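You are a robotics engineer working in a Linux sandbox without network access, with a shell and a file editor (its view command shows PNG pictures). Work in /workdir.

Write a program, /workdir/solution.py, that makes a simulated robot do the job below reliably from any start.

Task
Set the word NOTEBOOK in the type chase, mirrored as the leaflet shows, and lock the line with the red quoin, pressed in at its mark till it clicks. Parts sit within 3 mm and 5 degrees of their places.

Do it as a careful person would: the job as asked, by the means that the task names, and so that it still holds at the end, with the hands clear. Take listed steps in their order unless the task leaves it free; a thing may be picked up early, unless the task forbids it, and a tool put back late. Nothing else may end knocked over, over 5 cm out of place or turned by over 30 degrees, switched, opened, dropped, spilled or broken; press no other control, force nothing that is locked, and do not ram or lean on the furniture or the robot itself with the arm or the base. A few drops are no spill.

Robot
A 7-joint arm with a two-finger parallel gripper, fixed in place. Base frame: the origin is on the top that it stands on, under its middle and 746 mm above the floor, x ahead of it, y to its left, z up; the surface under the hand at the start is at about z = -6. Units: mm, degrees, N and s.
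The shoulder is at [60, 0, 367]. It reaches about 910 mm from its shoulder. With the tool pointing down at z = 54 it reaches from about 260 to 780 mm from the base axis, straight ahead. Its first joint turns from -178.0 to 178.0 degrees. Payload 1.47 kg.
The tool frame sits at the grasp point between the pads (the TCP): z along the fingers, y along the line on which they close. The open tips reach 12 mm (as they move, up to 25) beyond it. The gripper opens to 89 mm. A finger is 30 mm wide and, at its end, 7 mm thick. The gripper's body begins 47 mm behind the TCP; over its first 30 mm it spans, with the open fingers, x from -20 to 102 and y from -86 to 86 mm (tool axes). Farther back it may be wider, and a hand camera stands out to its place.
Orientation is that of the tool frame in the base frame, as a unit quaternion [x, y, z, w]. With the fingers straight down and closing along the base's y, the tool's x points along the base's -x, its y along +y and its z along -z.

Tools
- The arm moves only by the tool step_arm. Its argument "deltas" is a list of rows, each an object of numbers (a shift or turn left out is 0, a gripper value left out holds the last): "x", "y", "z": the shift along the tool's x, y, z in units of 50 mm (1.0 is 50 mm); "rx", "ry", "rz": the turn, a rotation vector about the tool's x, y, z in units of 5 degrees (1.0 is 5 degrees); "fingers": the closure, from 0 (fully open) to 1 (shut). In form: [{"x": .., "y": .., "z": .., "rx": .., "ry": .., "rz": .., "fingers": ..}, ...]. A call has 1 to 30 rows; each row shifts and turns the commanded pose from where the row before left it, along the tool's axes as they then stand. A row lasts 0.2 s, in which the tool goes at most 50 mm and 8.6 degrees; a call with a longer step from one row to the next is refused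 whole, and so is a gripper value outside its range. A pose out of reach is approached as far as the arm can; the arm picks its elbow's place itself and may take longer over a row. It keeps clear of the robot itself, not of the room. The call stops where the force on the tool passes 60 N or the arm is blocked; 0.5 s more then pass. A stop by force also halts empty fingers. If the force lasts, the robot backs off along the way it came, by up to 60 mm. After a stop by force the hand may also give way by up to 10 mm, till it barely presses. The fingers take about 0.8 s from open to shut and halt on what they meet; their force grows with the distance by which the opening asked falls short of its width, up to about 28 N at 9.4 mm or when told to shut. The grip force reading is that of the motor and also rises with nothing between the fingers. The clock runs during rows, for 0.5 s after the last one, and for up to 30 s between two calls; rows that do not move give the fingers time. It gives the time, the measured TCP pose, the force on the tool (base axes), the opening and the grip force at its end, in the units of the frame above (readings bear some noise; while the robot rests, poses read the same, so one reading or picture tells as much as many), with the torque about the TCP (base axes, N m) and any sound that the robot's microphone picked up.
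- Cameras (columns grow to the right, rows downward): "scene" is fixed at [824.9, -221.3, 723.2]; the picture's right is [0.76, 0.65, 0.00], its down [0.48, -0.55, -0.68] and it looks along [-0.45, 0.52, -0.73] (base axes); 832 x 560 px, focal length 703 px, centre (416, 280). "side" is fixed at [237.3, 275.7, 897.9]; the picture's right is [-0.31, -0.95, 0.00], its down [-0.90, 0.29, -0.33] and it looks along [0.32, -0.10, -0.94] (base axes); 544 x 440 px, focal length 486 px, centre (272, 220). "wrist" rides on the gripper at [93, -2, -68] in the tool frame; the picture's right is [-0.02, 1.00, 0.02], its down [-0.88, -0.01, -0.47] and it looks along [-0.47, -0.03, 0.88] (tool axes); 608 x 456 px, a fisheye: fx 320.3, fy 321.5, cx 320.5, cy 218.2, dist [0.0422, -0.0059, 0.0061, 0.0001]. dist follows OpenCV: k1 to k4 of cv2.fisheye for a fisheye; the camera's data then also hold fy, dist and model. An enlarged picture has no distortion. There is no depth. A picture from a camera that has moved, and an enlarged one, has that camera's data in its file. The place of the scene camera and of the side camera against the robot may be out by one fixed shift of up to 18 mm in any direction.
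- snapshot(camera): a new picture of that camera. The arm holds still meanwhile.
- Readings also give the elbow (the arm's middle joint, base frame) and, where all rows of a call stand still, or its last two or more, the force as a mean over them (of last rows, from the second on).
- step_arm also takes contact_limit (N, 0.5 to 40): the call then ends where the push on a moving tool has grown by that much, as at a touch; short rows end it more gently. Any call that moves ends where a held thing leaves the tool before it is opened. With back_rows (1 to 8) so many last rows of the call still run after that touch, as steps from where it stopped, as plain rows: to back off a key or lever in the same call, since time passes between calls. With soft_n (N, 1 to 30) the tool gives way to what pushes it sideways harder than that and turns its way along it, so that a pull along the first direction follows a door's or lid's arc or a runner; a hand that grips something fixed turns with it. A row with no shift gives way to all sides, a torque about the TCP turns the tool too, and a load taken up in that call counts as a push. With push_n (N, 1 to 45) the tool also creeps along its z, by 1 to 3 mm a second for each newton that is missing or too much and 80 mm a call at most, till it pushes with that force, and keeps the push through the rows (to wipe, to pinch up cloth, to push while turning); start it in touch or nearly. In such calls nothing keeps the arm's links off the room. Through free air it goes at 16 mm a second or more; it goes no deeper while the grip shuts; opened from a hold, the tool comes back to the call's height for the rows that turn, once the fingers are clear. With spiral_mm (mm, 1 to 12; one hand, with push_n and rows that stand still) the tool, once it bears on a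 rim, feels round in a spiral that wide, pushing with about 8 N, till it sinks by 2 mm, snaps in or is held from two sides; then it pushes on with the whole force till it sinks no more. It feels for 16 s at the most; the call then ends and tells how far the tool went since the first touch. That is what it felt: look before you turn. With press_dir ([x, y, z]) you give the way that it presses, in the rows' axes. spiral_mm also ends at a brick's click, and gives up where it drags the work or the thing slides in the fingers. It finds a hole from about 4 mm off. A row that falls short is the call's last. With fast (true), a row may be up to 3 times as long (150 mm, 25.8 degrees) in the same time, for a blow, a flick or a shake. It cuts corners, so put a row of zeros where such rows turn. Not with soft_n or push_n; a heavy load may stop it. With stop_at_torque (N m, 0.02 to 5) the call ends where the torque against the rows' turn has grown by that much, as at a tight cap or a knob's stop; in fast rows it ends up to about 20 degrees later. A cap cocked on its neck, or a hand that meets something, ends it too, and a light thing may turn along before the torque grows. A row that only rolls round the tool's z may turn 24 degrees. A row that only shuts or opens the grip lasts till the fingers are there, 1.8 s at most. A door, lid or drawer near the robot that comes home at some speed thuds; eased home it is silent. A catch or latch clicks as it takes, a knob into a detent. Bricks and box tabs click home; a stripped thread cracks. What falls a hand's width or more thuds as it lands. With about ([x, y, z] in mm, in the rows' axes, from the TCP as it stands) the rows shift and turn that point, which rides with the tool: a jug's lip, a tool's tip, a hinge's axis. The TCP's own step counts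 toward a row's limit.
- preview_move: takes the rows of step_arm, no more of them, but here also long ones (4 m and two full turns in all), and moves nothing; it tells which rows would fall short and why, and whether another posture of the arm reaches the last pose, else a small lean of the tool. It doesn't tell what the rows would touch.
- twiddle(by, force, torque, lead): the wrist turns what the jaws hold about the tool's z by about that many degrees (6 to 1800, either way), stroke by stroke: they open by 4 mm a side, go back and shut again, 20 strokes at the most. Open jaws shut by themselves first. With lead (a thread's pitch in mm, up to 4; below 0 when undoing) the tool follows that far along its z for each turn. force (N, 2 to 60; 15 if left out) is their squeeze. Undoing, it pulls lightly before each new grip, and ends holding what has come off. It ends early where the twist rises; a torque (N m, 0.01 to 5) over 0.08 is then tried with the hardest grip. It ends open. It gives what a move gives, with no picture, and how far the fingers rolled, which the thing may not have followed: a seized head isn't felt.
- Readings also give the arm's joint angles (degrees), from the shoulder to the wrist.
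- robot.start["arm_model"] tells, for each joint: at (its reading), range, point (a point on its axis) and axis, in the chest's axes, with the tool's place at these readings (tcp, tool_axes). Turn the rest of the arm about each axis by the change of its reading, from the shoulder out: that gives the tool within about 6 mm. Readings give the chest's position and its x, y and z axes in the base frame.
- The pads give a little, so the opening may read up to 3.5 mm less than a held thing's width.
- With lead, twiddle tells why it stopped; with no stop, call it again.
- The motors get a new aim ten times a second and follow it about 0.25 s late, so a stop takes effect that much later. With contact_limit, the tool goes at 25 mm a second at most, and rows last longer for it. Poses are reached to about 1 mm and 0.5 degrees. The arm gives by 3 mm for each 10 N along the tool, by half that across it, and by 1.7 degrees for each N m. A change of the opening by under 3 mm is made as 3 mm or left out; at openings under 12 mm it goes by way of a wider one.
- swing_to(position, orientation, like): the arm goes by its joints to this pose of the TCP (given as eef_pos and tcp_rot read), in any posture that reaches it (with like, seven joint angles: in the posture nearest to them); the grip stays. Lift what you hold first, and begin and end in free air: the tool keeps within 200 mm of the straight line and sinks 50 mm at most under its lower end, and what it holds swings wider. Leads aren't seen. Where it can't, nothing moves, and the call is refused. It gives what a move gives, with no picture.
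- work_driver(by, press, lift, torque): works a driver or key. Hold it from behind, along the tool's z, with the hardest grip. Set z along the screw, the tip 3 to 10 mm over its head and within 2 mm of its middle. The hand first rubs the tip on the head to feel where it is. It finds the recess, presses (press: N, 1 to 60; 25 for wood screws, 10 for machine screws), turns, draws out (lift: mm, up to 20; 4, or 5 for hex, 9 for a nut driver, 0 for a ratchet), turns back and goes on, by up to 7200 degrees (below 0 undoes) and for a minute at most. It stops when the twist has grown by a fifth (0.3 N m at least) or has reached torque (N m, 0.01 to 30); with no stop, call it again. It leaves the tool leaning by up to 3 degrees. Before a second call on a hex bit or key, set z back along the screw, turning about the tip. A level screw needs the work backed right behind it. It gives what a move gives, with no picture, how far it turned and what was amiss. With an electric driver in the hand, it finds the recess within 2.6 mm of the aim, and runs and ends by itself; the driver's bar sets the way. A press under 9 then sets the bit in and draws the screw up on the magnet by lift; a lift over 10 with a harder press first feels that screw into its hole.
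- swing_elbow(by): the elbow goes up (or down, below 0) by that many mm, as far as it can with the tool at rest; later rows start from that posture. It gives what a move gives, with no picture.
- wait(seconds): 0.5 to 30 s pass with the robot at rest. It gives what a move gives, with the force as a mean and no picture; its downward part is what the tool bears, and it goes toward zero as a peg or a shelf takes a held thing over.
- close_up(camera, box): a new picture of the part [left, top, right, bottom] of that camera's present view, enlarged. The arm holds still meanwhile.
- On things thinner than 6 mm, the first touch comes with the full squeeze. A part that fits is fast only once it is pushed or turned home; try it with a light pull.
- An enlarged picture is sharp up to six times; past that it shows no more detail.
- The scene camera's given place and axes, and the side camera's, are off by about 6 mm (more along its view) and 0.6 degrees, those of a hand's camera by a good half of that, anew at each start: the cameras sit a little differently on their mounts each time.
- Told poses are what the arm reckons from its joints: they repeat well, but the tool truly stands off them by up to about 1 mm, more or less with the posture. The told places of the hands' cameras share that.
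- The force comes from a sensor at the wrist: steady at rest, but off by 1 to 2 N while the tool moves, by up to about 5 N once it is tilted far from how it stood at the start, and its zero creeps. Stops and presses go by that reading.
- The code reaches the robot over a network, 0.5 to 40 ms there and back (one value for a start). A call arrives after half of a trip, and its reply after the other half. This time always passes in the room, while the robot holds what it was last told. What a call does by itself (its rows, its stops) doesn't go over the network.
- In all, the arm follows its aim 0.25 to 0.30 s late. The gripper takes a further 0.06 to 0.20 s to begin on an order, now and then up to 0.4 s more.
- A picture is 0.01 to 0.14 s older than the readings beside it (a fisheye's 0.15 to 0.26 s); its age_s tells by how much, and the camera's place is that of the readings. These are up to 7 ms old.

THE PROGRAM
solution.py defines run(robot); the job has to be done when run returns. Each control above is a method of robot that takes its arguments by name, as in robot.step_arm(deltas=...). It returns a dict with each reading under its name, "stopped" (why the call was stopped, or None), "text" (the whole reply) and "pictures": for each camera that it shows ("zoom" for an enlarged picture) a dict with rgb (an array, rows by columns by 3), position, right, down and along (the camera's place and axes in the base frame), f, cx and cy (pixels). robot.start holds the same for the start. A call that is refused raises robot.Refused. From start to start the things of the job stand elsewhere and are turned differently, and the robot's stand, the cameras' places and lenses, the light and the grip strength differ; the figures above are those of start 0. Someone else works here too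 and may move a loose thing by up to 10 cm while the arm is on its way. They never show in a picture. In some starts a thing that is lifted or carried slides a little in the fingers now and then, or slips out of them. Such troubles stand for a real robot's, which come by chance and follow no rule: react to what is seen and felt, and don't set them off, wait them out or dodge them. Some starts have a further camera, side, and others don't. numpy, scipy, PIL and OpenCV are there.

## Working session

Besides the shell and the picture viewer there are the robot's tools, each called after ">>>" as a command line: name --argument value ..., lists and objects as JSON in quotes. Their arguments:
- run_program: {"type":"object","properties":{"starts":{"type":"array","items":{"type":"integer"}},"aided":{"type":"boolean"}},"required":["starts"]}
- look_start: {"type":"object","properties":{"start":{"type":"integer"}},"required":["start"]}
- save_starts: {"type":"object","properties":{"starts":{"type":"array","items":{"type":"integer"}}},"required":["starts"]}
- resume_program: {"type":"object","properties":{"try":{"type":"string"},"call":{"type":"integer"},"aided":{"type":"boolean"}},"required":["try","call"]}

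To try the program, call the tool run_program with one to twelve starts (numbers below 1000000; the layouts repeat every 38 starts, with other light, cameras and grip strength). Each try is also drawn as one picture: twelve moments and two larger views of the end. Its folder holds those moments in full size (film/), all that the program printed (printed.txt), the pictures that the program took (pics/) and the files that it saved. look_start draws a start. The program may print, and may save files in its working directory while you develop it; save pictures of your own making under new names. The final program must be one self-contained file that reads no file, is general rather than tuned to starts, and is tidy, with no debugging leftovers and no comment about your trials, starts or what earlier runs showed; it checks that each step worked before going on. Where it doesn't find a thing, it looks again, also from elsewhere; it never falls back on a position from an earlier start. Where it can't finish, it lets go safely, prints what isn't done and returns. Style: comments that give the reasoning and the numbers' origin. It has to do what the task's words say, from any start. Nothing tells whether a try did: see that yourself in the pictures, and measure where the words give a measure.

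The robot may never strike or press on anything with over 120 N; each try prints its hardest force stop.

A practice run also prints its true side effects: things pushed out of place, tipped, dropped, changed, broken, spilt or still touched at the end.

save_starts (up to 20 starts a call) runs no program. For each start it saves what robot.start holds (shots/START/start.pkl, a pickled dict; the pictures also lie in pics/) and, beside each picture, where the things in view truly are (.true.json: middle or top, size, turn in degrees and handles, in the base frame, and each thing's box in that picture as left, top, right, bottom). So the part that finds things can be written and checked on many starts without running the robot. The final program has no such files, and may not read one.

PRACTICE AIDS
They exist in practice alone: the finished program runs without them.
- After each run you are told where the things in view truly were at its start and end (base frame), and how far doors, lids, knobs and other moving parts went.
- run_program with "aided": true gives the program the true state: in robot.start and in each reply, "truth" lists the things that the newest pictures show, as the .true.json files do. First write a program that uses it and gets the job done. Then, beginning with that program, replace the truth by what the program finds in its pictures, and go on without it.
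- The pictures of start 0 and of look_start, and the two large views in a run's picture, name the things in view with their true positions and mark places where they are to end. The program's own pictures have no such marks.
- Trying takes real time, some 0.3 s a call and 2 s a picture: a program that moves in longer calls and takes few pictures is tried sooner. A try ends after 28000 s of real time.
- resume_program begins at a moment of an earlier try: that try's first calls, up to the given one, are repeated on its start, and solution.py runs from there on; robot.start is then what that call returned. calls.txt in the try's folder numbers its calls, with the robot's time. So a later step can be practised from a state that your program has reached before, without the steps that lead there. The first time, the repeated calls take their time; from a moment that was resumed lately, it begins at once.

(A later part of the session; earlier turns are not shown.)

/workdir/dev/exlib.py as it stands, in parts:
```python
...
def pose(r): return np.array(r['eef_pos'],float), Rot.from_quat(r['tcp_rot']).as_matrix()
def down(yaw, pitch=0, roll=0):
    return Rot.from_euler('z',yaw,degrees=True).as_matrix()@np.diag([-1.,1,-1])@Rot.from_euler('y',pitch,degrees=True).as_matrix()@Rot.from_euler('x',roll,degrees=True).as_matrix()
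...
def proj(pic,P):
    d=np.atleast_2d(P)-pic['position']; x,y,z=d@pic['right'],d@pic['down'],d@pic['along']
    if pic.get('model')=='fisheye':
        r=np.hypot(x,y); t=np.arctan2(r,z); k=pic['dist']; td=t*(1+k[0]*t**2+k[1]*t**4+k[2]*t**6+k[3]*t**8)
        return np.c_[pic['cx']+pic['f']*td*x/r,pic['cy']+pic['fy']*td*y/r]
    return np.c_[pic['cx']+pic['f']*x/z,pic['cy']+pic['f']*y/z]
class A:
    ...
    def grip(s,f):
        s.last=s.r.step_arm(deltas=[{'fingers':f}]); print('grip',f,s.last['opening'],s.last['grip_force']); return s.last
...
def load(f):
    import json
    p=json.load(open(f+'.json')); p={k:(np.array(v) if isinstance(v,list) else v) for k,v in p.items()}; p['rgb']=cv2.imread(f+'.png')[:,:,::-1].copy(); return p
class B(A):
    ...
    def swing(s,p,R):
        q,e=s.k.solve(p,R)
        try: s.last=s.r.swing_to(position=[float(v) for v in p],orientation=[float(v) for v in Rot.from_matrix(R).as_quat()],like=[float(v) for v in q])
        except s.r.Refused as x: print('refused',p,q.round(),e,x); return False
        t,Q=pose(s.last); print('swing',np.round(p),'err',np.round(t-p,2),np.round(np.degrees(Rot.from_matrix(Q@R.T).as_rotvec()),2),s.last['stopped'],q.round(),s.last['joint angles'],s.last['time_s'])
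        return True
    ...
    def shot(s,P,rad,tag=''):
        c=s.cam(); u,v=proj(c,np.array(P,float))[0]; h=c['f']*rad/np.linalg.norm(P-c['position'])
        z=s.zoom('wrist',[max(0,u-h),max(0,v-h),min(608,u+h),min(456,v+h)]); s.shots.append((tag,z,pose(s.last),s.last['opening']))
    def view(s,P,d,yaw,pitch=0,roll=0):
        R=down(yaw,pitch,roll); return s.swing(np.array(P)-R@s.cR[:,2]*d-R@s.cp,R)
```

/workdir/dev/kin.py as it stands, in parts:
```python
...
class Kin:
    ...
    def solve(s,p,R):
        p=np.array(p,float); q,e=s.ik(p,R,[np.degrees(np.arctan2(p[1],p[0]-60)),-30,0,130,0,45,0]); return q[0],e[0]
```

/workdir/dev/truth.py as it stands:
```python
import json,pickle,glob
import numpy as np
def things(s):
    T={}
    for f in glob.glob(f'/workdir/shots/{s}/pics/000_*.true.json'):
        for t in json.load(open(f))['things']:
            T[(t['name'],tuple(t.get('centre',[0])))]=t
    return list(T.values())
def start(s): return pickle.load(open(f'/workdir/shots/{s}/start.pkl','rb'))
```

View /workdir/dev/a.jpg

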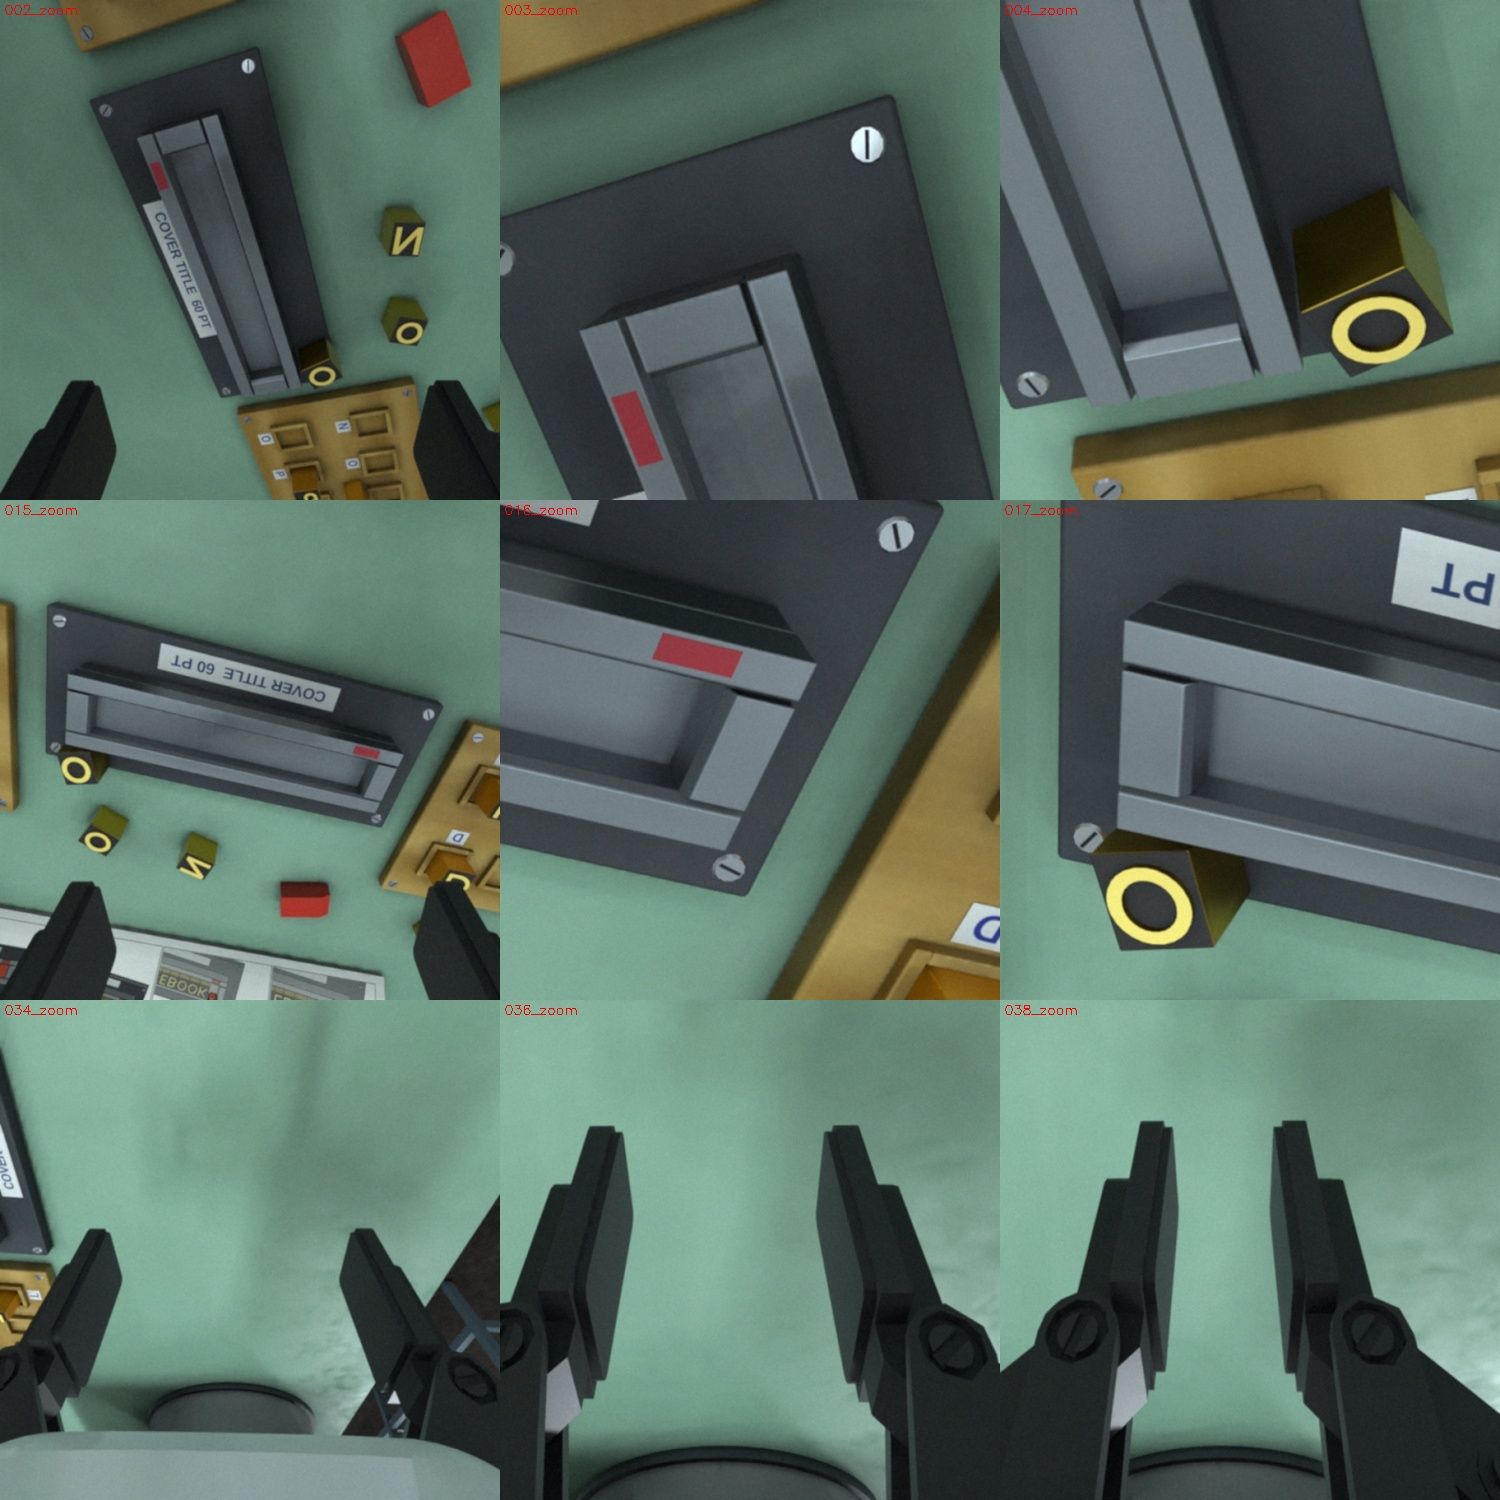

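```bash
cd /workdir/dev; cat > ba.py <<'E'
import pickle,cv2,numpy as np
from exlib import *
from scipy.optimize import least_squares
np.set_printoptions(precision=2,suppress=True,linewidth=150)
S=pickle.load(open('../runs/006_start0/shots.pkl','rb'))
def corr(p,x):
    C=np.c_[p['right'],p['down'],p['along']]; D=C@Rot.from_rotvec(np.radians(x[3:6])).as_matrix()
    return dict(p,position=p['position']+C@x[:3],right=D[:,0],down=D[:,1],along=D[:,2])
def ortho(p,c,yaw,ext,s,z):
    X,Y=np.meshgrid(np.arange(ext[0],ext[1],1/s),np.arange(ext[3],ext[2],-1/s)); R=Rot.from_euler('z',yaw,degrees=True).as_matrix()
    P=np.c_[X.ravel(),Y.ravel(),X.ravel()*0]@R.T+[c[0],c[1],z]; uv=proj(p,P).reshape(*X.shape,2).astype('f')-0.5
    return cv2.remap(p['rgb'],uv[...,0],uv[...,1],cv2.INTER_CUBIC),uv
def ray(p,uv):
    d=p['along']+np.outer((uv[:,0]-p['cx'])/p['f'],p['right'])+np.outer((uv[:,1]-p['cy'])/p['f'],p['down']); return d/np.linalg.norm(d,axis=1)[:,None]
if __name__=='__main__':
    V=[s[1] for s in S if s[0]!='fingers']; F=[]
    sift=cv2.SIFT_create(contrastThreshold=0.02)
    for p in V:
        im,uv=ortho(p,(458,196),-5,(-150,150,-100,100),3,5); k,d=sift.detectAndCompute(cv2.cvtColor(im,cv2.COLOR_RGB2GRAY),None)
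        pt=np.array([a.pt for a in k],'f'); F.append((pt,d,cv2.remap(uv,pt[:,:1].copy(),pt[:,1:].copy(),1)[:,0]+0.5))
    M=[]
    for i in range(len(V)):
        for j in range(i//3*3+3,len(V)):
            m=[a for a,b in cv2.BFMatcher().knnMatch(F[i][1],F[j][1],2) if a.distance<0.6*b.distance and np.linalg.norm(F[i][0][a.queryIdx]-F[j][0][a.trainIdx])<60]
            if m: M.append((i,j,F[i][2][[a.queryIdx for a in m]],F[j][2][[a.trainIdx for a in m]]))
    def res(x):
        o=[];W=[corr(p,x) for p in V]
        for i,j,a,b in M:
            n=np.cross(ray(W[i],a),ray(W[j],b)); o.append(n@(W[i]['position']-W[j]['position'])/np.linalg.norm(n,axis=1))
        return np.concatenate(o)
    r=least_squares(res,np.zeros(6),loss='cauchy',f_scale=0.5); print(len(r.fun),r.x,np.median(abs(r.fun)),np.median(abs(res(np.zeros(6)))))
    np.save('x0.npy',r.x)
    W=[corr(p,r.x) for p in V]; out=[]
    for z in (4,24):
        ims=[ortho(p,(458,196),-5,(-125,125,-55,55),5,z)[0] for p in W[::3]]
        out.append(np.mean(ims,0))
    cv2.imwrite('a.jpg',np.clip(255*(np.vstack(out)[:,:,::-1]/255)**0.7,0,255))
    # height sweep
    for name,ext in dict(mark=(-85,-45,-30,5),label=(-50,50,-50,-20)).items():
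        print(name,[(z,int(np.mean(np.std([cv2.Laplacian(cv2.GaussianBlur(ortho(p,(458,196),-5,ext,3,z)[0].astype('f'),(0,0),1.5),-1) for p in W[::3]],0))*100)) for z in range(0,30)])
E
python3 ba.py
```

```text
1402 [  -0.11    0.22  240.58   -2.82   -3.53 -166.63] 0.22456985531475804 3.5139258357013934
mark [(0, 41), (1, 42), (2, 42), (3, 40), (4, 36), (5, 33), (6, 27), (7, 21), (8, 15), (9, 12), (10, 9), (11, 5), (12, 1), (13, 0), (14, 0), (15, 0), (16, 0), (17, 0), (18, 0), (19, 0), (20, 0), (21, 0), (22, 0), (23, 0), (24, 0), (25, 0), (26, 0), (27, 0), (28, 0), (29, 0)]
label [(0, 39), (1, 36), (2, 34), (3, 32), (4, 26), (5, 20), (6, 16), (7, 13), (8, 11), (9, 10), (10, 9), (11, 10), (12, 12), (13, 7), (14, 0), (15, 0), (16, 0), (17, 0), (18, 0), (19, 0), (20, 0), (21, 0), (22, 0), (23, 0), (24, 0), (25, 4), (26, 8), (27, 10), (28, 12), (29, 13)][ WARN:0@6.792] global loadsave.cpp:1063 imwrite_ Unsupported depth image for selected encoder is fallbacked to CV_8U.
```

View /workdir/dev/a.jpg

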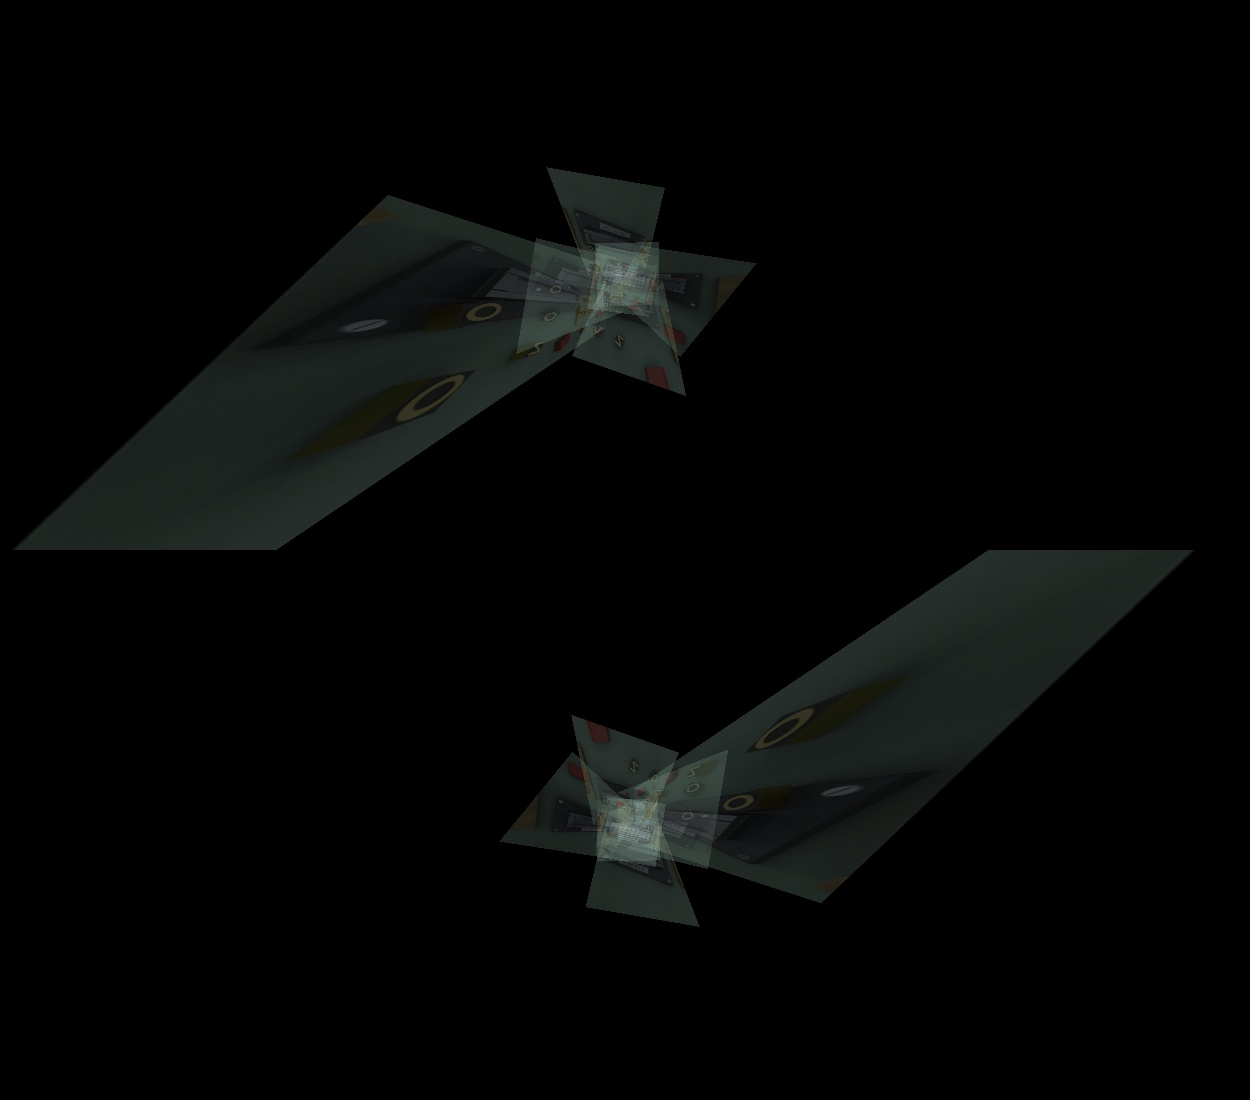

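```bash
cd /workdir/dev; sed -i 's|return np.concatenate(o)|return np.r_[np.concatenate(o)*240/(240-x[2]),np.repeat(x[2]*0.1,30)]|' ba.py; python3 ba.py 2>/dev/null
```

```text
1432 [ 4.78 -8.34 -1.04 -1.24 -0.36  2.74] 0.6625579040250082 3.4798025952405047
mark [(0, 158), (1, 159), (2, 159), (3, 159), (4, 159), (5, 160), (6, 159), (7, 158), (8, 158), (9, 157), (10, 155), (11, 156), (12, 158), (13, 159), (14, 159), (15, 160), (16, 160), (17, 158), (18, 155), (19, 155), (20, 156), (21, 156), (22, 156), (23, 155), (24, 158), (25, 165), (26, 169), (27, 172), (28, 177), (29, 182)]
label [(0, 289), (1, 293), (2, 291), (3, 283), (4, 279), (5, 277), (6, 280), (7, 288), (8, 297), (9, 301), (10, 305), (11, 308), (12, 311), (13, 311), (14, 310), (15, 311), (16, 312), (17, 315), (18, 312), (19, 310), (20, 305), (21, 302), (22, 303), (23, 302), (24, 299), (25, 299), (26, 301), (27, 302), (28, 304), (29, 305)]
```

View /workdir/dev/a.jpg

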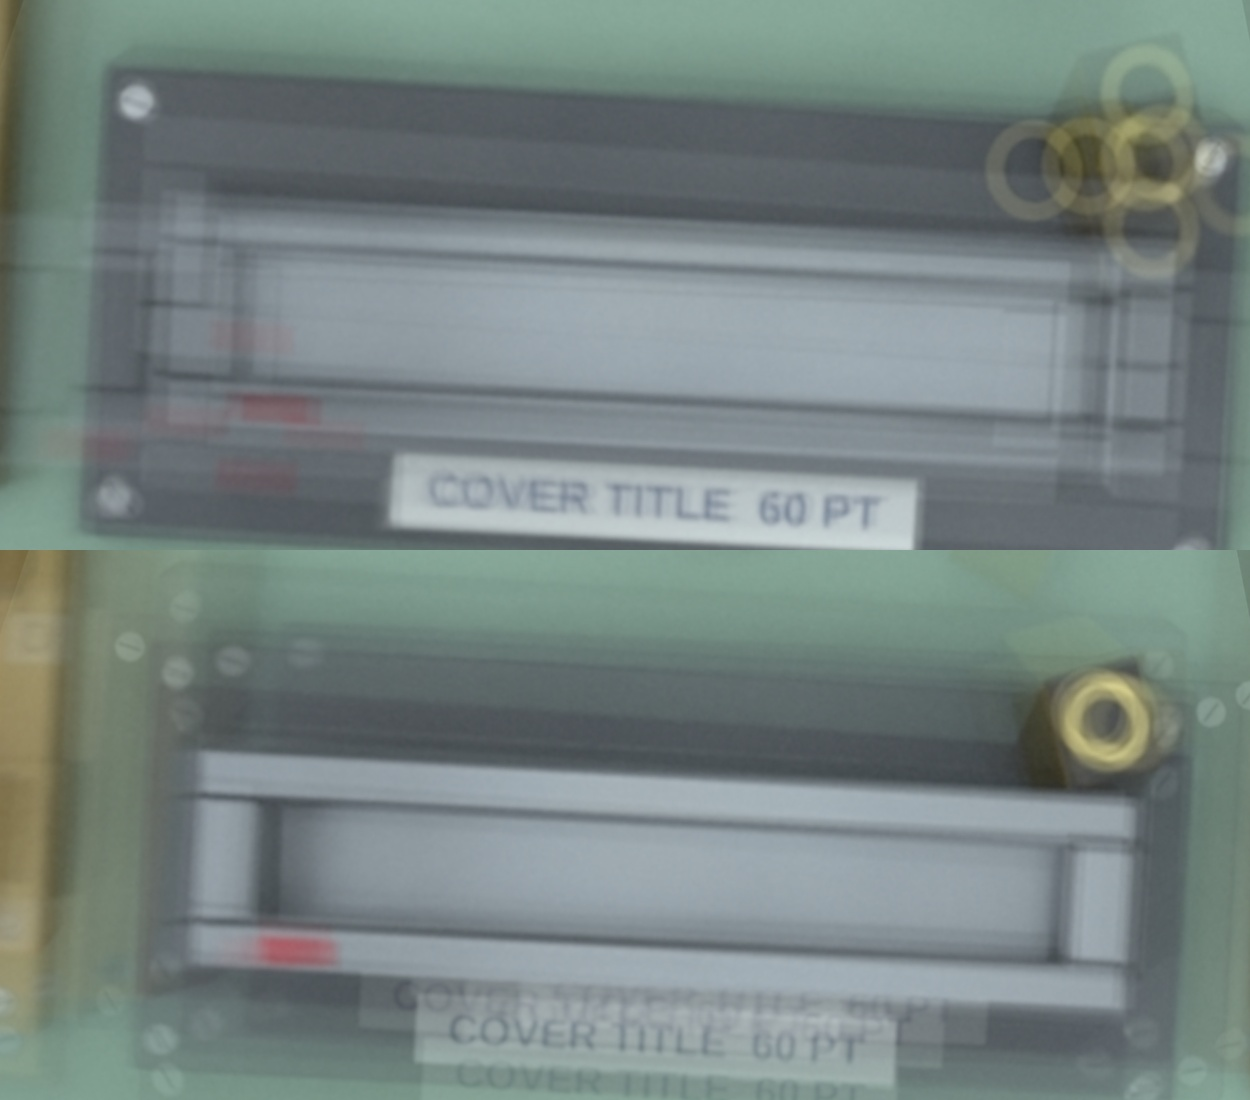

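```bash
cd /workdir; cat > src/10_geom.py <<'E'
# ------------------------------------------------------------------ geometry

UP = np.array([0.0, 0.0, 1.0])


def turn(axis, degrees):
    """Rotation matrix (or a stack of them) about the axis 'x', 'y' or 'z'."""
    return Rotation.from_rotvec(np.multiply.outer(degrees, np.eye(3)['xyz'.index(axis)]), degrees=True).as_matrix()


def spin(vector):
    """Rotation matrix of a rotation vector in degrees."""
    return Rotation.from_rotvec(vector, degrees=True).as_matrix()


def spin_of(matrix):
    return Rotation.from_matrix(matrix).as_rotvec(degrees=True)


def norm(v):
    return np.linalg.norm(v, axis=-1)


def unit(v):
    return np.asarray(v) / (norm(v)[..., None] + 1e-12)


class Pose:
    """A rigid placement: world = R @ local + p."""

    def __init__(self, p=(0, 0, 0), R=None):
        self.p = np.array(p, float)
        self.R = np.eye(3) if R is None else np.array(R, float)

    def __matmul__(self, other):
        return Pose(self.R @ other.p + self.p, self.R @ other.R)

    def __call__(self, points):
        return np.asarray(points, float) @ self.R.T + self.p

    def local(self, points):
        return (np.asarray(points, float) - self.p) @ self.R

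    def inverse(self):
        return Pose(-self.p @ self.R, self.R.T)

    def shifted(self, by):
        return Pose(self.p + by, self.R)

    def nudged(self, x):
        """Shifted by x[:3] and turned by x[3:6], both in its own axes."""
        return self @ Pose(x[:3], spin(x[3:6]))

    def angle_to(self, other):
        return norm(spin_of(self.R.T @ other.R))

    @property
    def yaw(self):
        return np.degrees(np.arctan2(self.R[1, 0], self.R[0, 0]))


def outline(x0, x1, y0, y1, z, pitch):
    """Points along a level rectangle, corners left out, and its anticlockwise direction at each."""
    corners = np.array([[x0, y0, z], [x1, y0, z], [x1, y1, z], [x0, y1, z]], float)
    points, along = [], []
    for a, b in zip(corners, np.roll(corners, -1, 0)):
        n = max(4, int(norm(b - a) / pitch))
        points.append(a + np.outer(np.arange(1, n + 1) / (n + 1), b - a))
        along.append(np.tile(unit(b - a), (n, 1)))
    return np.vstack(points), np.vstack(along)


E
cat > src/20_view.py <<'E'
# ------------------------------------------------------------------ pictures

class View:
    """A picture with its camera; mount corrects the told place of the camera, in its own axes."""

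    def __init__(self, picture, mount=np.zeros(6)):
        self.rgb = np.asarray(picture['rgb'], np.float32)
        axes = np.column_stack([picture[k] for k in ('right', 'down', 'along')])
        self.told = Pose(picture['position'], Rotation.from_matrix(axes).as_matrix())
        self.pose = self.told.nudged(mount)
        self.f = np.array([picture['f'], picture.get('fy', picture['f'])])
        self.centre = np.array([picture['cx'], picture['cy']]) - 0.5
        self.dist = picture['dist'] if picture.get('model') == 'fisheye' else None
        self.size = np.array(self.rgb.shape[1::-1])

    def project(self, points, camera=None):
        c = (camera or self.pose).local(points)
        if self.dist is None:
            return c[..., :2] / np.maximum(c[..., 2:], 1.0) * self.f + self.centre
        t = np.arctan2(norm(c[..., :2]), c[..., 2])
        t = t * (1 + sum(k * t ** (2 * i + 2) for i, k in enumerate(self.dist)))
        return unit(c[..., :2]) * t[..., None] * self.f + self.centre

    def rays(self, pixels):
        """Directions of sight, for pictures without distortion."""
        xy = (np.asarray(pixels, float) - self.centre) / self.f
        return unit(np.concatenate([xy, np.ones_like(xy[..., :1])], -1)) @ self.pose.R.T

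    def at_height(self, pixels, z):
        d = self.rays(pixels)
        return self.pose.p + d * (z - self.pose.p[2]) / np.minimum(d[..., 2:], -1e-3)

    def holds(self, pixels, margin=0):
        return ((pixels >= margin) & (pixels <= self.size - 1 - margin)).all(-1)

    def px_per_mm(self, point):
        return self.f[0] / max(self.pose.local(point)[2], 1.0)

    def flat(self, plane, half_x, half_y, step):
        """The picture laid on a pose's xy plane (columns along x, rows along y), and where it reaches."""
        x, y = np.meshgrid(ticks(half_x, step), ticks(half_y, step))
        pixels = self.project(plane(np.dstack([x, y, 0 * x])))
        blur = 0.35 * step * self.f[0] / norm(plane.p - self.pose.p)
        source = cv2.GaussianBlur(self.rgb, (0, 0), blur) if blur > 0.5 else self.rgb
        return sample(source, pixels), self.holds(pixels)


def ticks(half, step):
    n = int(round(half / step))
    return np.arange(-n, n + 1) * step


def sample(image, pixels):
    """Bilinear look-up at a rows x columns x 2 array of pixel places."""
    return cv2.remap(image, pixels.astype(np.float32), None, cv2.INTER_LINEAR, borderMode=cv2.BORDER_REPLICATE)


# Colour cues are ratios or logarithms, so that the light's strength drops out; the added
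# constants keep the grain of dark pixels from counting.
def lightness(rgb):
    return np.log(rgb.mean(-1) + 15)


def redness(rgb):
    return (rgb[..., 0] - rgb[..., 1]) / (rgb[..., 0] + rgb[..., 1] + 20)


def warmth(rgb):
    return (rgb[..., 0] - rgb[..., 2]) / (rgb[..., 0] + rgb[..., 2] + 20)


def find_edges(view, points, along, reach, cue=None):
    """Seeks the picture's edge within reach (mm) across each model point.

    With a cue, the edge has to fall in it toward the outside of an anticlockwise outline;
    without, any change of colour will do. Gives pixel places, normals and the steps' sizes.
    """
    pixels = view.project(points)
    tangent = unit(view.project(points + 0.5 * along) - pixels)
    normal = tangent[:, ::-1] * [-1, 1]
    span = max(3, int(reach * view.px_per_mm(points.mean(0))))
    offsets = np.arange(-span - 2, span + 3)
    line = pixels[:, None] + offsets[:, None] * normal[:, None]
    colours = np.mean([sample(view.rgb, line + k * tangent[:, None]) for k in (-3, -1.5, 0, 1.5, 3)], 0)
    profile = np.sqrt(colours + 8) / 5 if cue is None else cue(colours)[..., None]
    step = (profile[:, :-4] + profile[:, 1:-3] - profile[:, 3:-1] - profile[:, 4:]) / 2
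    step = norm(step) if cue is None else step[..., 0]
    peak = (step[:, 1:-1] >= step[:, :-2]) & (step[:, 1:-1] >= step[:, 2:])
    merit = np.sqrt(np.maximum(step[:, 1:-1], 0)) * peak * (1 - 0.5 * (offsets[3:-3] / span) ** 2)
    best, row = merit.argmax(1) + 1, np.arange(len(points))
    a, b, c = step[row, best - 1], step[row, best], step[row, best + 1]
    shift = offsets[best + 2] + np.clip(0.5 * (c - a) / np.maximum(2 * b - a - c, 1e-6), -1, 1)
    found = pixels + shift[:, None] * normal
    return found, normal, b * (merit.max(1) > 0) * view.holds(found, 4) * view.holds(pixels, 4)


def robust_step(residuals, x, prior, spread, soft):
    """Gauss-Newton with Cauchy weights of width soft; prior +- spread holds the unknowns."""
    r0 = residuals(x)
    h = 1e-2 * np.minimum(spread, 1.0)
    J = np.column_stack([(residuals(x + d) - r0) / hi for d, hi in zip(np.diag(h), h)])
    dx = np.zeros_like(x)
    for _ in range(6):
        w = 1 / (soft ** 2 + (r0 + J @ dx) ** 2)
        dx = -np.linalg.solve((J.T * w) @ J + np.diag(spread ** -2.0),
                              (J.T * w) @ r0 + (x - prior) / spread ** 2)
    return x + dx


E
cat > src/00_head.py <<'E'
"""Sets NOTEBOOK, mirrored, in the type chase and locks the line with the red quoin."""
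import itertools

import cv2
import numpy as np
from scipy.spatial.transform import Rotation


E
cat > dev/lib.py <<'E'
import glob,pickle,json,sys,os,time
for _f in sorted(glob.glob('/workdir/src/*.py')): exec(compile(open(_f).read(),_f,'exec'))
np.set_printoptions(precision=2,suppress=True,linewidth=170)
from truth import things,start
def bgr(a,g=1): return np.ascontiguousarray(np.clip(255*(np.maximum(a,0)/255)**g,0,255).astype(np.uint8)[:,:,::-1])
def mont(ims,cols,out='/workdir/dev/a.jpg',size=None):
    ims=[cv2.resize(i,size,interpolation=cv2.INTER_AREA) if size else i for i in ims]
    while len(ims)%cols: ims.append(ims[0]*0)
    cv2.imwrite(out,np.vstack([np.hstack(ims[i:i+cols]) for i in range(0,len(ims),cols)]),[1,88])
def txt(im,s,y=12,c=(0,0,255),sc=0.45): cv2.putText(im,str(s),(2,y),0,sc,c,1,cv2.LINE_AA); return im
E
cd dev; cat > mchase.py <<'E'
from lib import *
S=pickle.load(open('../runs/006_start0/shots.pkl','rb'))
V=[View(s[1]) for s in S if s[0]!='fingers']
lin=lambda c:c.mean(-1)/100
red=lambda c:(c[...,0]-c[...,1])/100
base=Pose([463,188,24.5],turn('z',-7.8))
def model(d):
    return [(outline(-d[0],d[0],-d[1],d[1],0,1e3),lin),(outline(*d[2:6],d[11],1e3),red),(outline(*d[6:11],1e3),lin)]
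import lib
def outline(x0,x1,y0,y1,z,p):
    c=np.array([[x0,y0,z],[x1,y0,z],[x1,y1,z],[x0,y1,z]]); P=[];A=[]
    for a,b,n in zip(c,np.roll(c,-1,0),(24,8,24,8)):
        P.append(a+np.outer(np.arange(1,n+1)/(n+1),b-a)); A.append(np.tile(unit(b-a),(n,1)))
    return np.vstack(P),np.vstack(A)
x=np.r_[np.load('x0.npy'),np.zeros(6),93.5,21.5,-80,-64.5,-21,-14.5,-53,53,-42,-27.5,-20,0.1]; prior=x.copy(); prior[:6]=0
spread=np.r_[5,5,5,1,1,1,20,20,20,.01,.01,5,np.ones(11)*5,0.1]
for reach in (5,4,3,2,1.5,1,1,1):
    ch=base.nudged(x[6:12]); E=[]
    for v in V:
        v.pose=v.told.nudged(x[:6]); e=[find_edges(v,ch(P),A@ch.R.T,reach,c) for (P,A),c in model(x[12:])]; E.append([np.concatenate(a) for a in zip(*e)])
    def res(x,sp=False):
        P=base.nudged(x[6:12])(np.vstack([m[0][0] for m in model(x[12:])]))
        o=[(((v.project(P,v.told.nudged(x[:6]))-f)*n).sum(1)/v.px_per_mm(base.p))[s>0.08] for v,(f,n,s) in zip(V,E)]
        return o if sp else np.concatenate(o)
    x=robust_step(res,x,prior,spread,reach*0.4); print(np.median(abs(res(x))),x)
print(np.array([np.median(abs(r)) for r in res(x,True)])); ch=base.nudged(x[6:12]); print(ch.p,ch.yaw)
pickle.dump((x,ch.p,ch.R),open('cal0.pkl','wb'))
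ims=[]
for i,cx in ((16,-78),(17,78),(10,-78),(11,78),(7,-78),(2,78)):
    v=V[i]; im=bgr(v.flat(ch@Pose([cx,0,0]),24,26,0.1)[0][::-1],0.7)
    for t in range(-100,100,2):
        u=int((t-cx)*10+240); cv2.line(im,(u,0),(u,6 if t%10 else 14),(0,0,255)); 
        if t%10==0: cv2.putText(im,str(t),(u,26),0,0.4,(0,0,255)); cv2.putText(im,str(t),(16,260-t*10),0,0.4,(0,0,255))
        cv2.line(im,(0,260-t*10),(6 if t%10 else 14,260-t*10),(0,0,255))
    txt(im,ch.local(v.pose.p).round(),515,(0,255,255)); ims.append(im)
mont(ims,3)
E
python3 mchase.py
```

```text
0.39278639344619326 [ -1.56  -4.13  -2.7   -0.28   1.11  -1.05   2.56  -2.69   3.26  -0.     0.     3.75  92.74  20.99 -79.37 -64.6  -19.96 -14.67 -52.7   52.6  -42.08 -27.56 -23.1    0.15]
0.32459778149556656 [ -2.89  -3.56  -3.65  -0.18   1.45  -1.88   2.97  -2.55   3.47  -0.     0.     4.59  93.15  21.06 -79.66 -64.83 -19.93 -14.62 -52.71  52.86 -42.09 -28.05 -23.24   0.13]
0.30630635317140653 [ -3.54  -3.42  -4.37  -0.15   1.6   -2.13   3.01  -2.48   3.55  -0.     0.     4.88  93.41  21.08 -79.88 -65.01 -20.02 -14.68 -52.88  53.02 -42.24 -28.15 -23.41   0.14]
0.27761619407013516 [ -4.75  -3.39  -3.82  -0.16   1.89  -2.65   3.05  -2.29   3.51  -0.     0.     5.47  93.21  20.99 -79.71 -64.87 -20.01 -14.68 -52.79  52.91 -42.1  -28.15 -23.42   0.2 ]
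0.2622663287334093 [ -5.06  -3.34  -2.87  -0.16   1.96  -2.78   3.01  -2.19   3.48  -0.     0.     5.62  92.85  20.89 -79.4  -64.62 -19.95 -14.64 -52.58  52.71 -41.99 -28.1  -23.36   0.22]
0.24326777737420882 [ -5.28  -3.37  -0.62  -0.19   2.02  -2.83   2.91  -2.06   3.39  -0.     0.     5.67  91.98  20.69 -78.7  -64.05 -19.79 -14.51 -52.07  52.24 -41.66 -27.87 -23.17   0.25]
0.2365600328173036 [ -5.27  -3.38  -0.59  -0.19   2.02  -2.83   2.9   -2.05   3.4   -0.     0.     5.66  91.97  20.69 -78.69 -64.04 -19.79 -14.51 -52.06  52.23 -41.66 -27.89 -23.18   0.26]
0.23575181927870315 [ -5.26  -3.36  -0.63  -0.19   2.01  -2.82   2.9   -2.05   3.41  -0.     0.     5.65  91.98  20.69 -78.7  -64.05 -19.79 -14.51 -52.07  52.24 -41.66 -27.95 -23.2    0.26]
[0.29 0.55 0.45 0.14 0.17 0.12 0.31 0.26 0.18 0.27 0.25 0.18 0.32 0.22 0.07 0.46 0.22 0.09 0.19 0.09 0.31]
[465.6  185.57  27.91] -2.1493506992192155
```

View /workdir/dev/a.jpg

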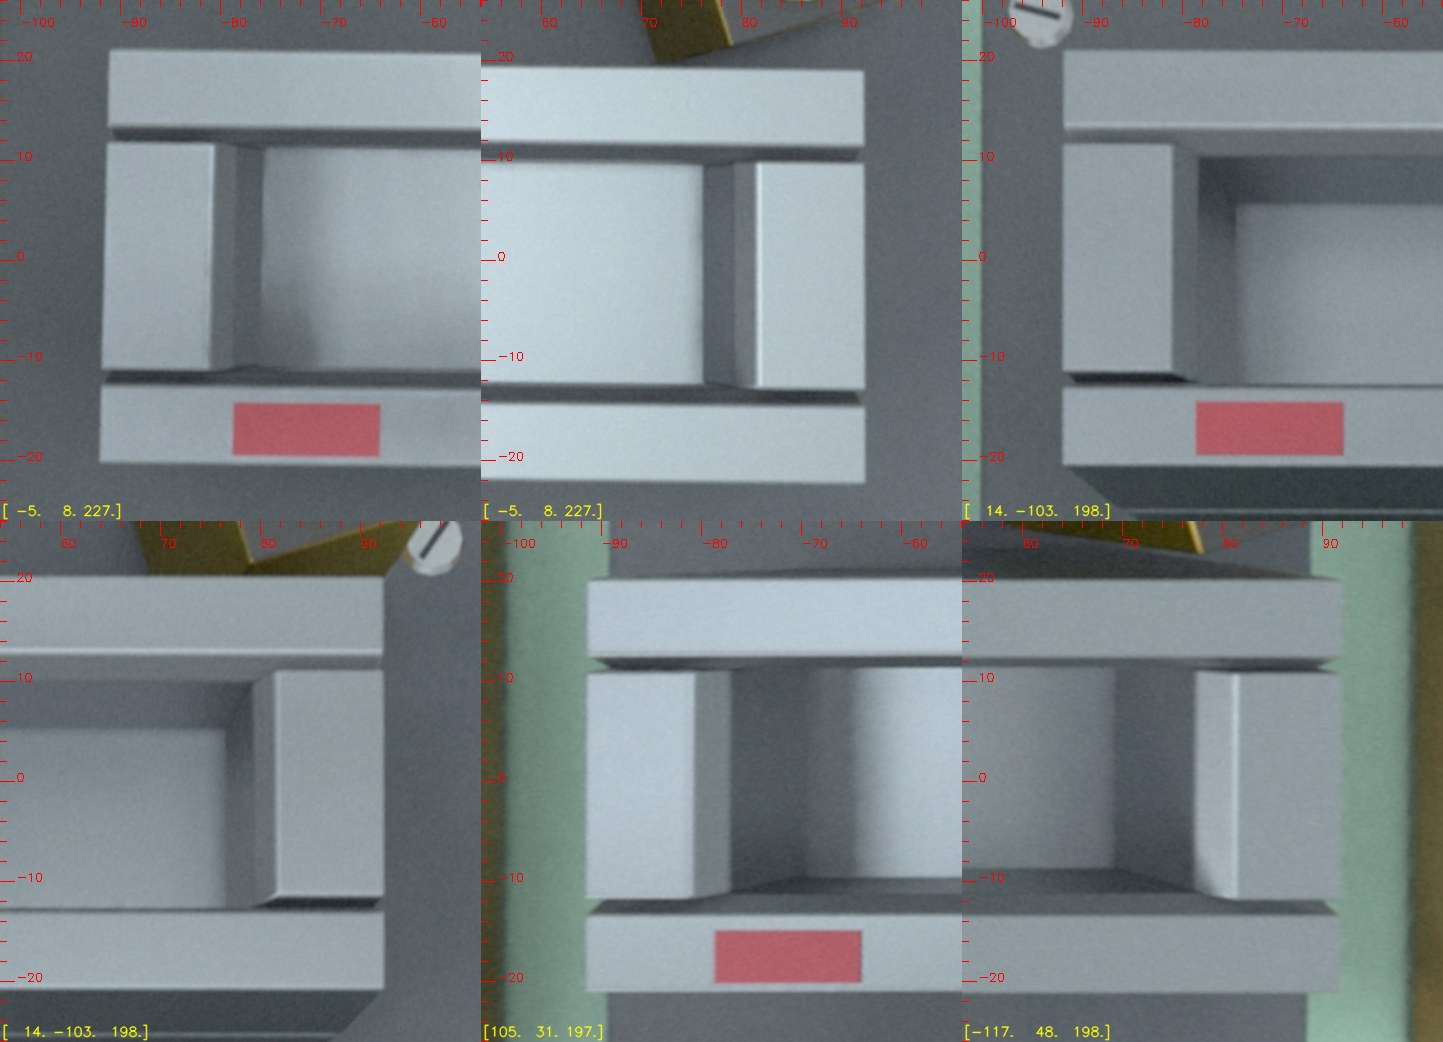

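```bash
cd /workdir/dev; sed -i "s/x=np.r_\[np.load('x0.npy'),/x=np.r_[np.zeros(6),/; s/turn('z',-7.8)/turn('z',-5)/; s/\[463,188,24.5\]/[465,186,28]/; s/5,5,5,1,1,1,/3,3,3,.3,.3,.3,/; s/-27.5,-20,/-27.5,-23,/" mchase.py; cat >> mchase.py <<'E'
for g in range(7):
    P=ch(np.vstack([m[0][0] for m in model(x[12:])]))
    def r2(y): return np.concatenate([(((v.project(P,v.told.nudged(y))-f)*n).sum(1)/v.px_per_mm(base.p))[s>0.08] for v,(f,n,s) in list(zip(V,E))[3*g:3*g+3]])
    y=x[:6].copy()
    for i in range(4): y=robust_step(r2,y,y,np.ones(6)*10,0.3)
    print(g,y,np.median(abs(r2(y))),[v.told.p-V[3*g].told.p for v in V[3*g+1:3*g+3]],V[3*g].told.angle_to(V[3*g+2].told), (Pose(*S[3*g][2]).inverse()@V[3*g].told).p)
E
python3 mchase.py | tail -11
```

```text
0.21752437794224544 [ -2.85  -3.37  -1.68  -0.2    1.45  -1.64   0.42  -0.57   0.17  -0.     0.     1.56  92.35  20.79 -78.97 -64.27 -19.91 -14.61 -52.3   52.42 -41.81 -28.6  -23.36   0.22]
0.20876936736303398 [ -2.84  -3.36  -1.41  -0.2    1.44  -1.65   0.42  -0.55   0.19  -0.     0.     1.56  92.23  20.77 -78.88 -64.19 -19.89 -14.6  -52.24  52.36 -41.76 -28.67 -23.37   0.22]
[0.21 0.56 0.53 0.15 0.2  0.13 0.37 0.24 0.19 0.2  0.29 0.22 0.29 0.17 0.28 0.54 0.08 0.12 0.17 0.09 0.14]
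[465.37 185.42  28.19] -3.4383494789252005
0 [-1.22 -3.66 -0.79 -0.21  0.99 -1.86] 0.17771278795427972 [array([-0.1,  0. , -0.1]), array([-0.1,  0. , -0.1])] 0.023328913127554196 [ 93.48  -2.71 -69.54]
1 [-1.43 -1.95 -1.63  0.12  1.19 -1.73] 0.08383761597595639 [array([0., 0., 0.]), array([-0.1,  0. ,  0. ])] 0.021888700702203612 [ 93.41  -2.67 -69.13]
2 [-0.62 -2.4  -2.3   0.03  0.81 -1.87] 0.08148994639564328 [array([0., 0., 0.]), array([0., 0., 0.])] 0.022258174280913288 [ 93.41  -2.42 -68.94]
3 [-1.46 -3.79 -1.16 -0.3   1.17 -1.93] 0.10252558498267714 [array([0.1, 0. , 0. ]), array([0.1, 0.1, 0. ])] 0.021840549371549365 [ 93.54  -2.43 -69.1 ]
4 [ 2.39 -5.54 -2.01 -0.77  0.38 -1.44] 0.059560263351471014 [array([0.1, 0.1, 0.1]), array([0.1, 0.1, 0.1])] 0.03879563519862547 [ 93.5   -2.52 -68.84]
5 [-6.71 -6.44 -1.44 -0.9   2.25 -1.97] 0.20536071635172495 [array([ 0. ,  0. , -0.1]), array([ 0.1,  0. , -0.1])] 0.02836816316465485 [ 93.73  -2.67 -69.07]
6 [-3.22 -2.85 -1.88 -0.1   1.58 -1.46] 0.06779360078932596 [array([0., 0., 0.]), array([ 0. , -0.1,  0. ])] 0.014583931612042553 [ 93.34  -2.77 -69.08]
```

```bash
cd /workdir; cat dev/kin.py dev/exlib.py > solution.py; cat >> solution.py <<'E'
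import time
def run(robot):
    np.set_printoptions(suppress=True,linewidth=200)
    a=B(robot); C=np.array([465,186,20.]); ax=np.array([1,-0.09,0])
    for i,(yaw,pitch,d,off) in enumerate([(-20,0,240,0),(-90,0,240,0),(-170,0,240,0),(100,0,240,0),(100,28,240,0),(180,28,240,0),(-170,-20,240,0),(180,0,200,100),(180,0,200,-100),(180,0,350,0),(90,0,220,100),(90,0,220,-100),(-90,0,220,100),(-90,0,220,-100)]):
        if not a.view(C+ax*off,d,yaw,pitch): continue
        if i<7: a.shot(C,115,'early')
        a.last=robot.wait(seconds=0.5)
        a.shot(C,115,'chase'); a.shots[-1]+=(a.last['joint angles'],)
    # leaflet, last panel
    sc=robot.start['pictures']['scene']; d=sc['along']+sc['right']*(624-416)/sc['f']+sc['down']*(312-280)/sc['f']; L=sc['position']+d*(26-sc['position'][2])/d[2]
    a.view(L,230,85,-25); a.last=robot.wait(seconds=0.5); a.shot(L,55,'leaf'); a.shot(L-22*ax,30,'leaf'); a.shot(L+22*ax,30,'leaf'); a.shot(L-95*ax,55,'leaf')
    a.swing([450,0,100],down(180))
    for f in (0,0.3,0.5,0.6,0.75,0.85,1):
        a.grip(f); a.last=robot.wait(seconds=0.5); p,R=pose(a.last); a.shot(p+R[:,2]*10,65 if f<.4 else 40,'fingers')
    T={t['name']+str(i):t for i,t in enumerate(robot.start['truth'])} if isinstance(robot.start['truth'],list) else print(robot.start['truth'])
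    a.grip(0)
    for n,t in T.items():
        if 'leaf' in n: continue
        P=np.array(t['centre'])+[0,0,10]
        for yaw,pitch in ([(90,25)] if 'quoin' not in n else [(90,25),(100,-35),(170,-30)]):
            if a.view(P,240 if pitch>0 else 200,yaw,pitch): a.last=robot.wait(seconds=0.5); a.shot(P,35,n)
    pickle.dump(a.shots,open('shots.pkl','wb'))
E
```

```text
(no output)
```

>>> run_program --starts '[0]' --aided true

```text
start 0: the program ran to its end; ended at 109 s after 119 calls; force stops 0; side effects: none; picture: runs/007_start0/film.png
truly, at the start (base frame, mm): letter n type middle [479.0, 286.0, 6.0], turned 69.0 degrees; letter o type middle [545.0, 275.0, 6.0], turned 60.0 degrees; letter t type middle [716.0, 198.0, 16.0], turned -84.0 degrees; letter e type middle [203.0, 208.0, 16.0], turned -5.0 degrees; letter b type middle [283.0, 337.0, 6.0], turned 158.0 degrees; letter o type middle [669.0, 330.0, 6.0], turned 16.0 degrees; letter o type middle [552.0, 213.0, 17.0], turned -168.0 degrees; letter k type middle [229.0, 168.0, 16.0], turned -106.0 degrees; locking quoin middle [393.0, 320.0, 3.0], turned -171.0 degrees; letter l type middle [298.0, 199.0, 15.0], turned -5.0 degrees; letter d type middle [304.0, 262.0, 16.0], turned -5.0 degrees; letter a type middle [209.0, 271.0, 15.0], turned -5.0 degrees; letter p type middle [679.0, 163.0, 16.0], turned -5.0 degrees; leaflet middle [506.0, 480.0, 119.0], turned -5.0 degrees
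truly, at the end (base frame, mm): letter n type middle [479.0, 286.0, 6.0], turned 69.0 degrees; letter o type middle [545.0, 275.0, 6.0], turned 60.0 degrees; letter t type middle [716.0, 198.0, 16.0], turned -84.0 degrees; letter e type middle [203.0, 208.0, 16.0], turned -5.0 degrees; letter b type middle [283.0, 337.0, 6.0], turned 158.0 degrees; letter o type middle [669.0, 330.0, 6.0], turned 16.0 degrees; letter o type middle [552.0, 213.0, 17.0], turned -168.0 degrees; letter k type middle [229.0, 168.0, 16.0], turned -106.0 degrees; locking quoin middle [393.0, 320.0, 3.0], turned -171.0 degrees; letter p type middle [679.0, 163.0, 16.0], turned -5.0 degrees; leaflet middle [506.0, 480.0, 119.0], turned -5.0 degrees; stamping foil roll middle [980.0, 401.0, 54.0], turned 19.0 degrees; stamping foil roll middle [911.0, 485.0, 54.0], turned -8.0 degrees; letter d type middle [304.0, 262.0, 16.0], turned -5.0 degrees; letter l type middle [298.0, 199.0, 15.0], turned -5.0 degrees
.6, -1.5, 145.6, 0.8, 20.8, -0.5] 51.6
grip 0 88.8 0.1
grip 0.3 62.0 0.1
grip 0.5 44.0 0.2
grip 0.6 36.0 0.0
grip 0.75 22.0 0.1
grip 0.85 12.8 0.1
grip 1 0.0 22.7
grip 0 88.8 0.0
swing [469. 330. 153.] err [-0.33  0.52 -0.11] [-0.16  0.19  0.12] None [ 45.  37.   1.  95. -19.  68. 146.] [45.9, 36.7, 0.1, 94.4, -18.5, 68.6, 145.6] 71.8
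swing [535. 319. 153.] err [ 0.47 -0.48 -0.21] [0.01 0.18 0.04] None [ 40.  44.   1.  82. -20.  72. 140.] [40.4, 44.2, 0.7, 81.8, -20.0, 72.2, 140.1] 73.8
refused [705.628      241.57592373 163.30878256] [ 28.  73.   0.  30. -22.  89. 121.] 9.744554583498646 it found no way there; nothing moved
swing [193. 252. 163.] err [-0.23 -0.08  0.29] [ 0.27  0.08 -0.02] None [ 67.   1.   1. 146. -11.  58. 166.] [65.0, 0.4, 3.4, 145.7, -10.5, 57.5, 165.9] 76.9
swing [273. 381. 153.] err [-0.13 -0.18 -0.41] [-0.22 -0.1  -0.06] None [ 65.  25.   1. 113. -12.  66. 163.] [63.5, 25.5, 2.5, 112.4, -12.2, 65.9, 163.3] 79.5
refused [658.628      373.57592373 153.30878256] [ 39.  74.   0.  29. -19.  92. 131.] 44.44861318556306 it found no way there; nothing moved
swing [542. 257. 164.] err [ 0.67 -1.58 -0.11] [-0.15  0.11 -0.27] None [ 35.  37.   1.  93. -22.  67. 138.] [35.8, 36.7, -0.2, 92.9, -21.7, 67.2, 137.3] 81.9
swing [219. 212. 163.] err [-0.93  0.12  0.29] [ 0.19 -0.09  0.35] None [ 60.  -4.   1. 151. -14.  56. 162.] [54.3, -4.1, 7.6, 151.1, -13.5, 55.8, 161.3] 84.8
swing [383. 364. 150.] err [0.17 0.02 0.19] [-0.07  0.25  0.03] None [ 54.  32.   1. 102. -16.  67. 154.] [54.1, 32.1, 0.5, 102.3, -15.5, 67.3, 153.2] 87.7
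swing [395. 258. 101.] err [ 0.13 -0.1  -0.13] [-0.04 -0.22  0.14] None [ 27.  19.   0. 139.  75.  34.  38.] [26.1, 18.9, 1.4, 139.5, 75.2, 33.9, 38.4] 91.7
swing [444. 302. 106.] err [ 0.84 -0.16  0.34] [ 0.05 -0.09  0.  ] None [30. 40.  0. 99. 21. 67. 28.] [31.2, 39.4, -1.4, 99.2, 21.4, 66.7, 26.9] 94.6
swing [288. 243. 162.] err [ 0.07  0.22 -0.01] [0.09 0.13 0.22] None [ 54.   7.   1. 138. -17.  57. 157.] [54.9, 6.6, 0.2, 138.5, -16.7, 56.9, 156.7] 98.9
swing [294. 306. 163.] err [ 0.57  0.32 -0.11] [0.01 0.21 0.2 ] None [ 58.  15.   1. 126. -15.  61. 159.] [56.9, 15.4, 2.3, 125.8, -14.8, 61.5, 158.8] 101.0
swing [199. 315. 162.] err [ 0.47  0.02 -0.21] [0.09 0.13 0.22] None [ 70.  11.   1. 133.  -9.  61. 167.] [67.9, 10.6, 2.9, 132.7, -9.6, 60.8, 167.2] 103.8
swing [669. 207. 163.] err [ 0.17  0.42 -0.21] [-0.15  0.02  0.08] None [ 26.  55.   1.  62. -24.  76. 125.] [27.4, 55.0, -1.5, 62.1, -21.9, 75.6, 124.2] 107.8
```

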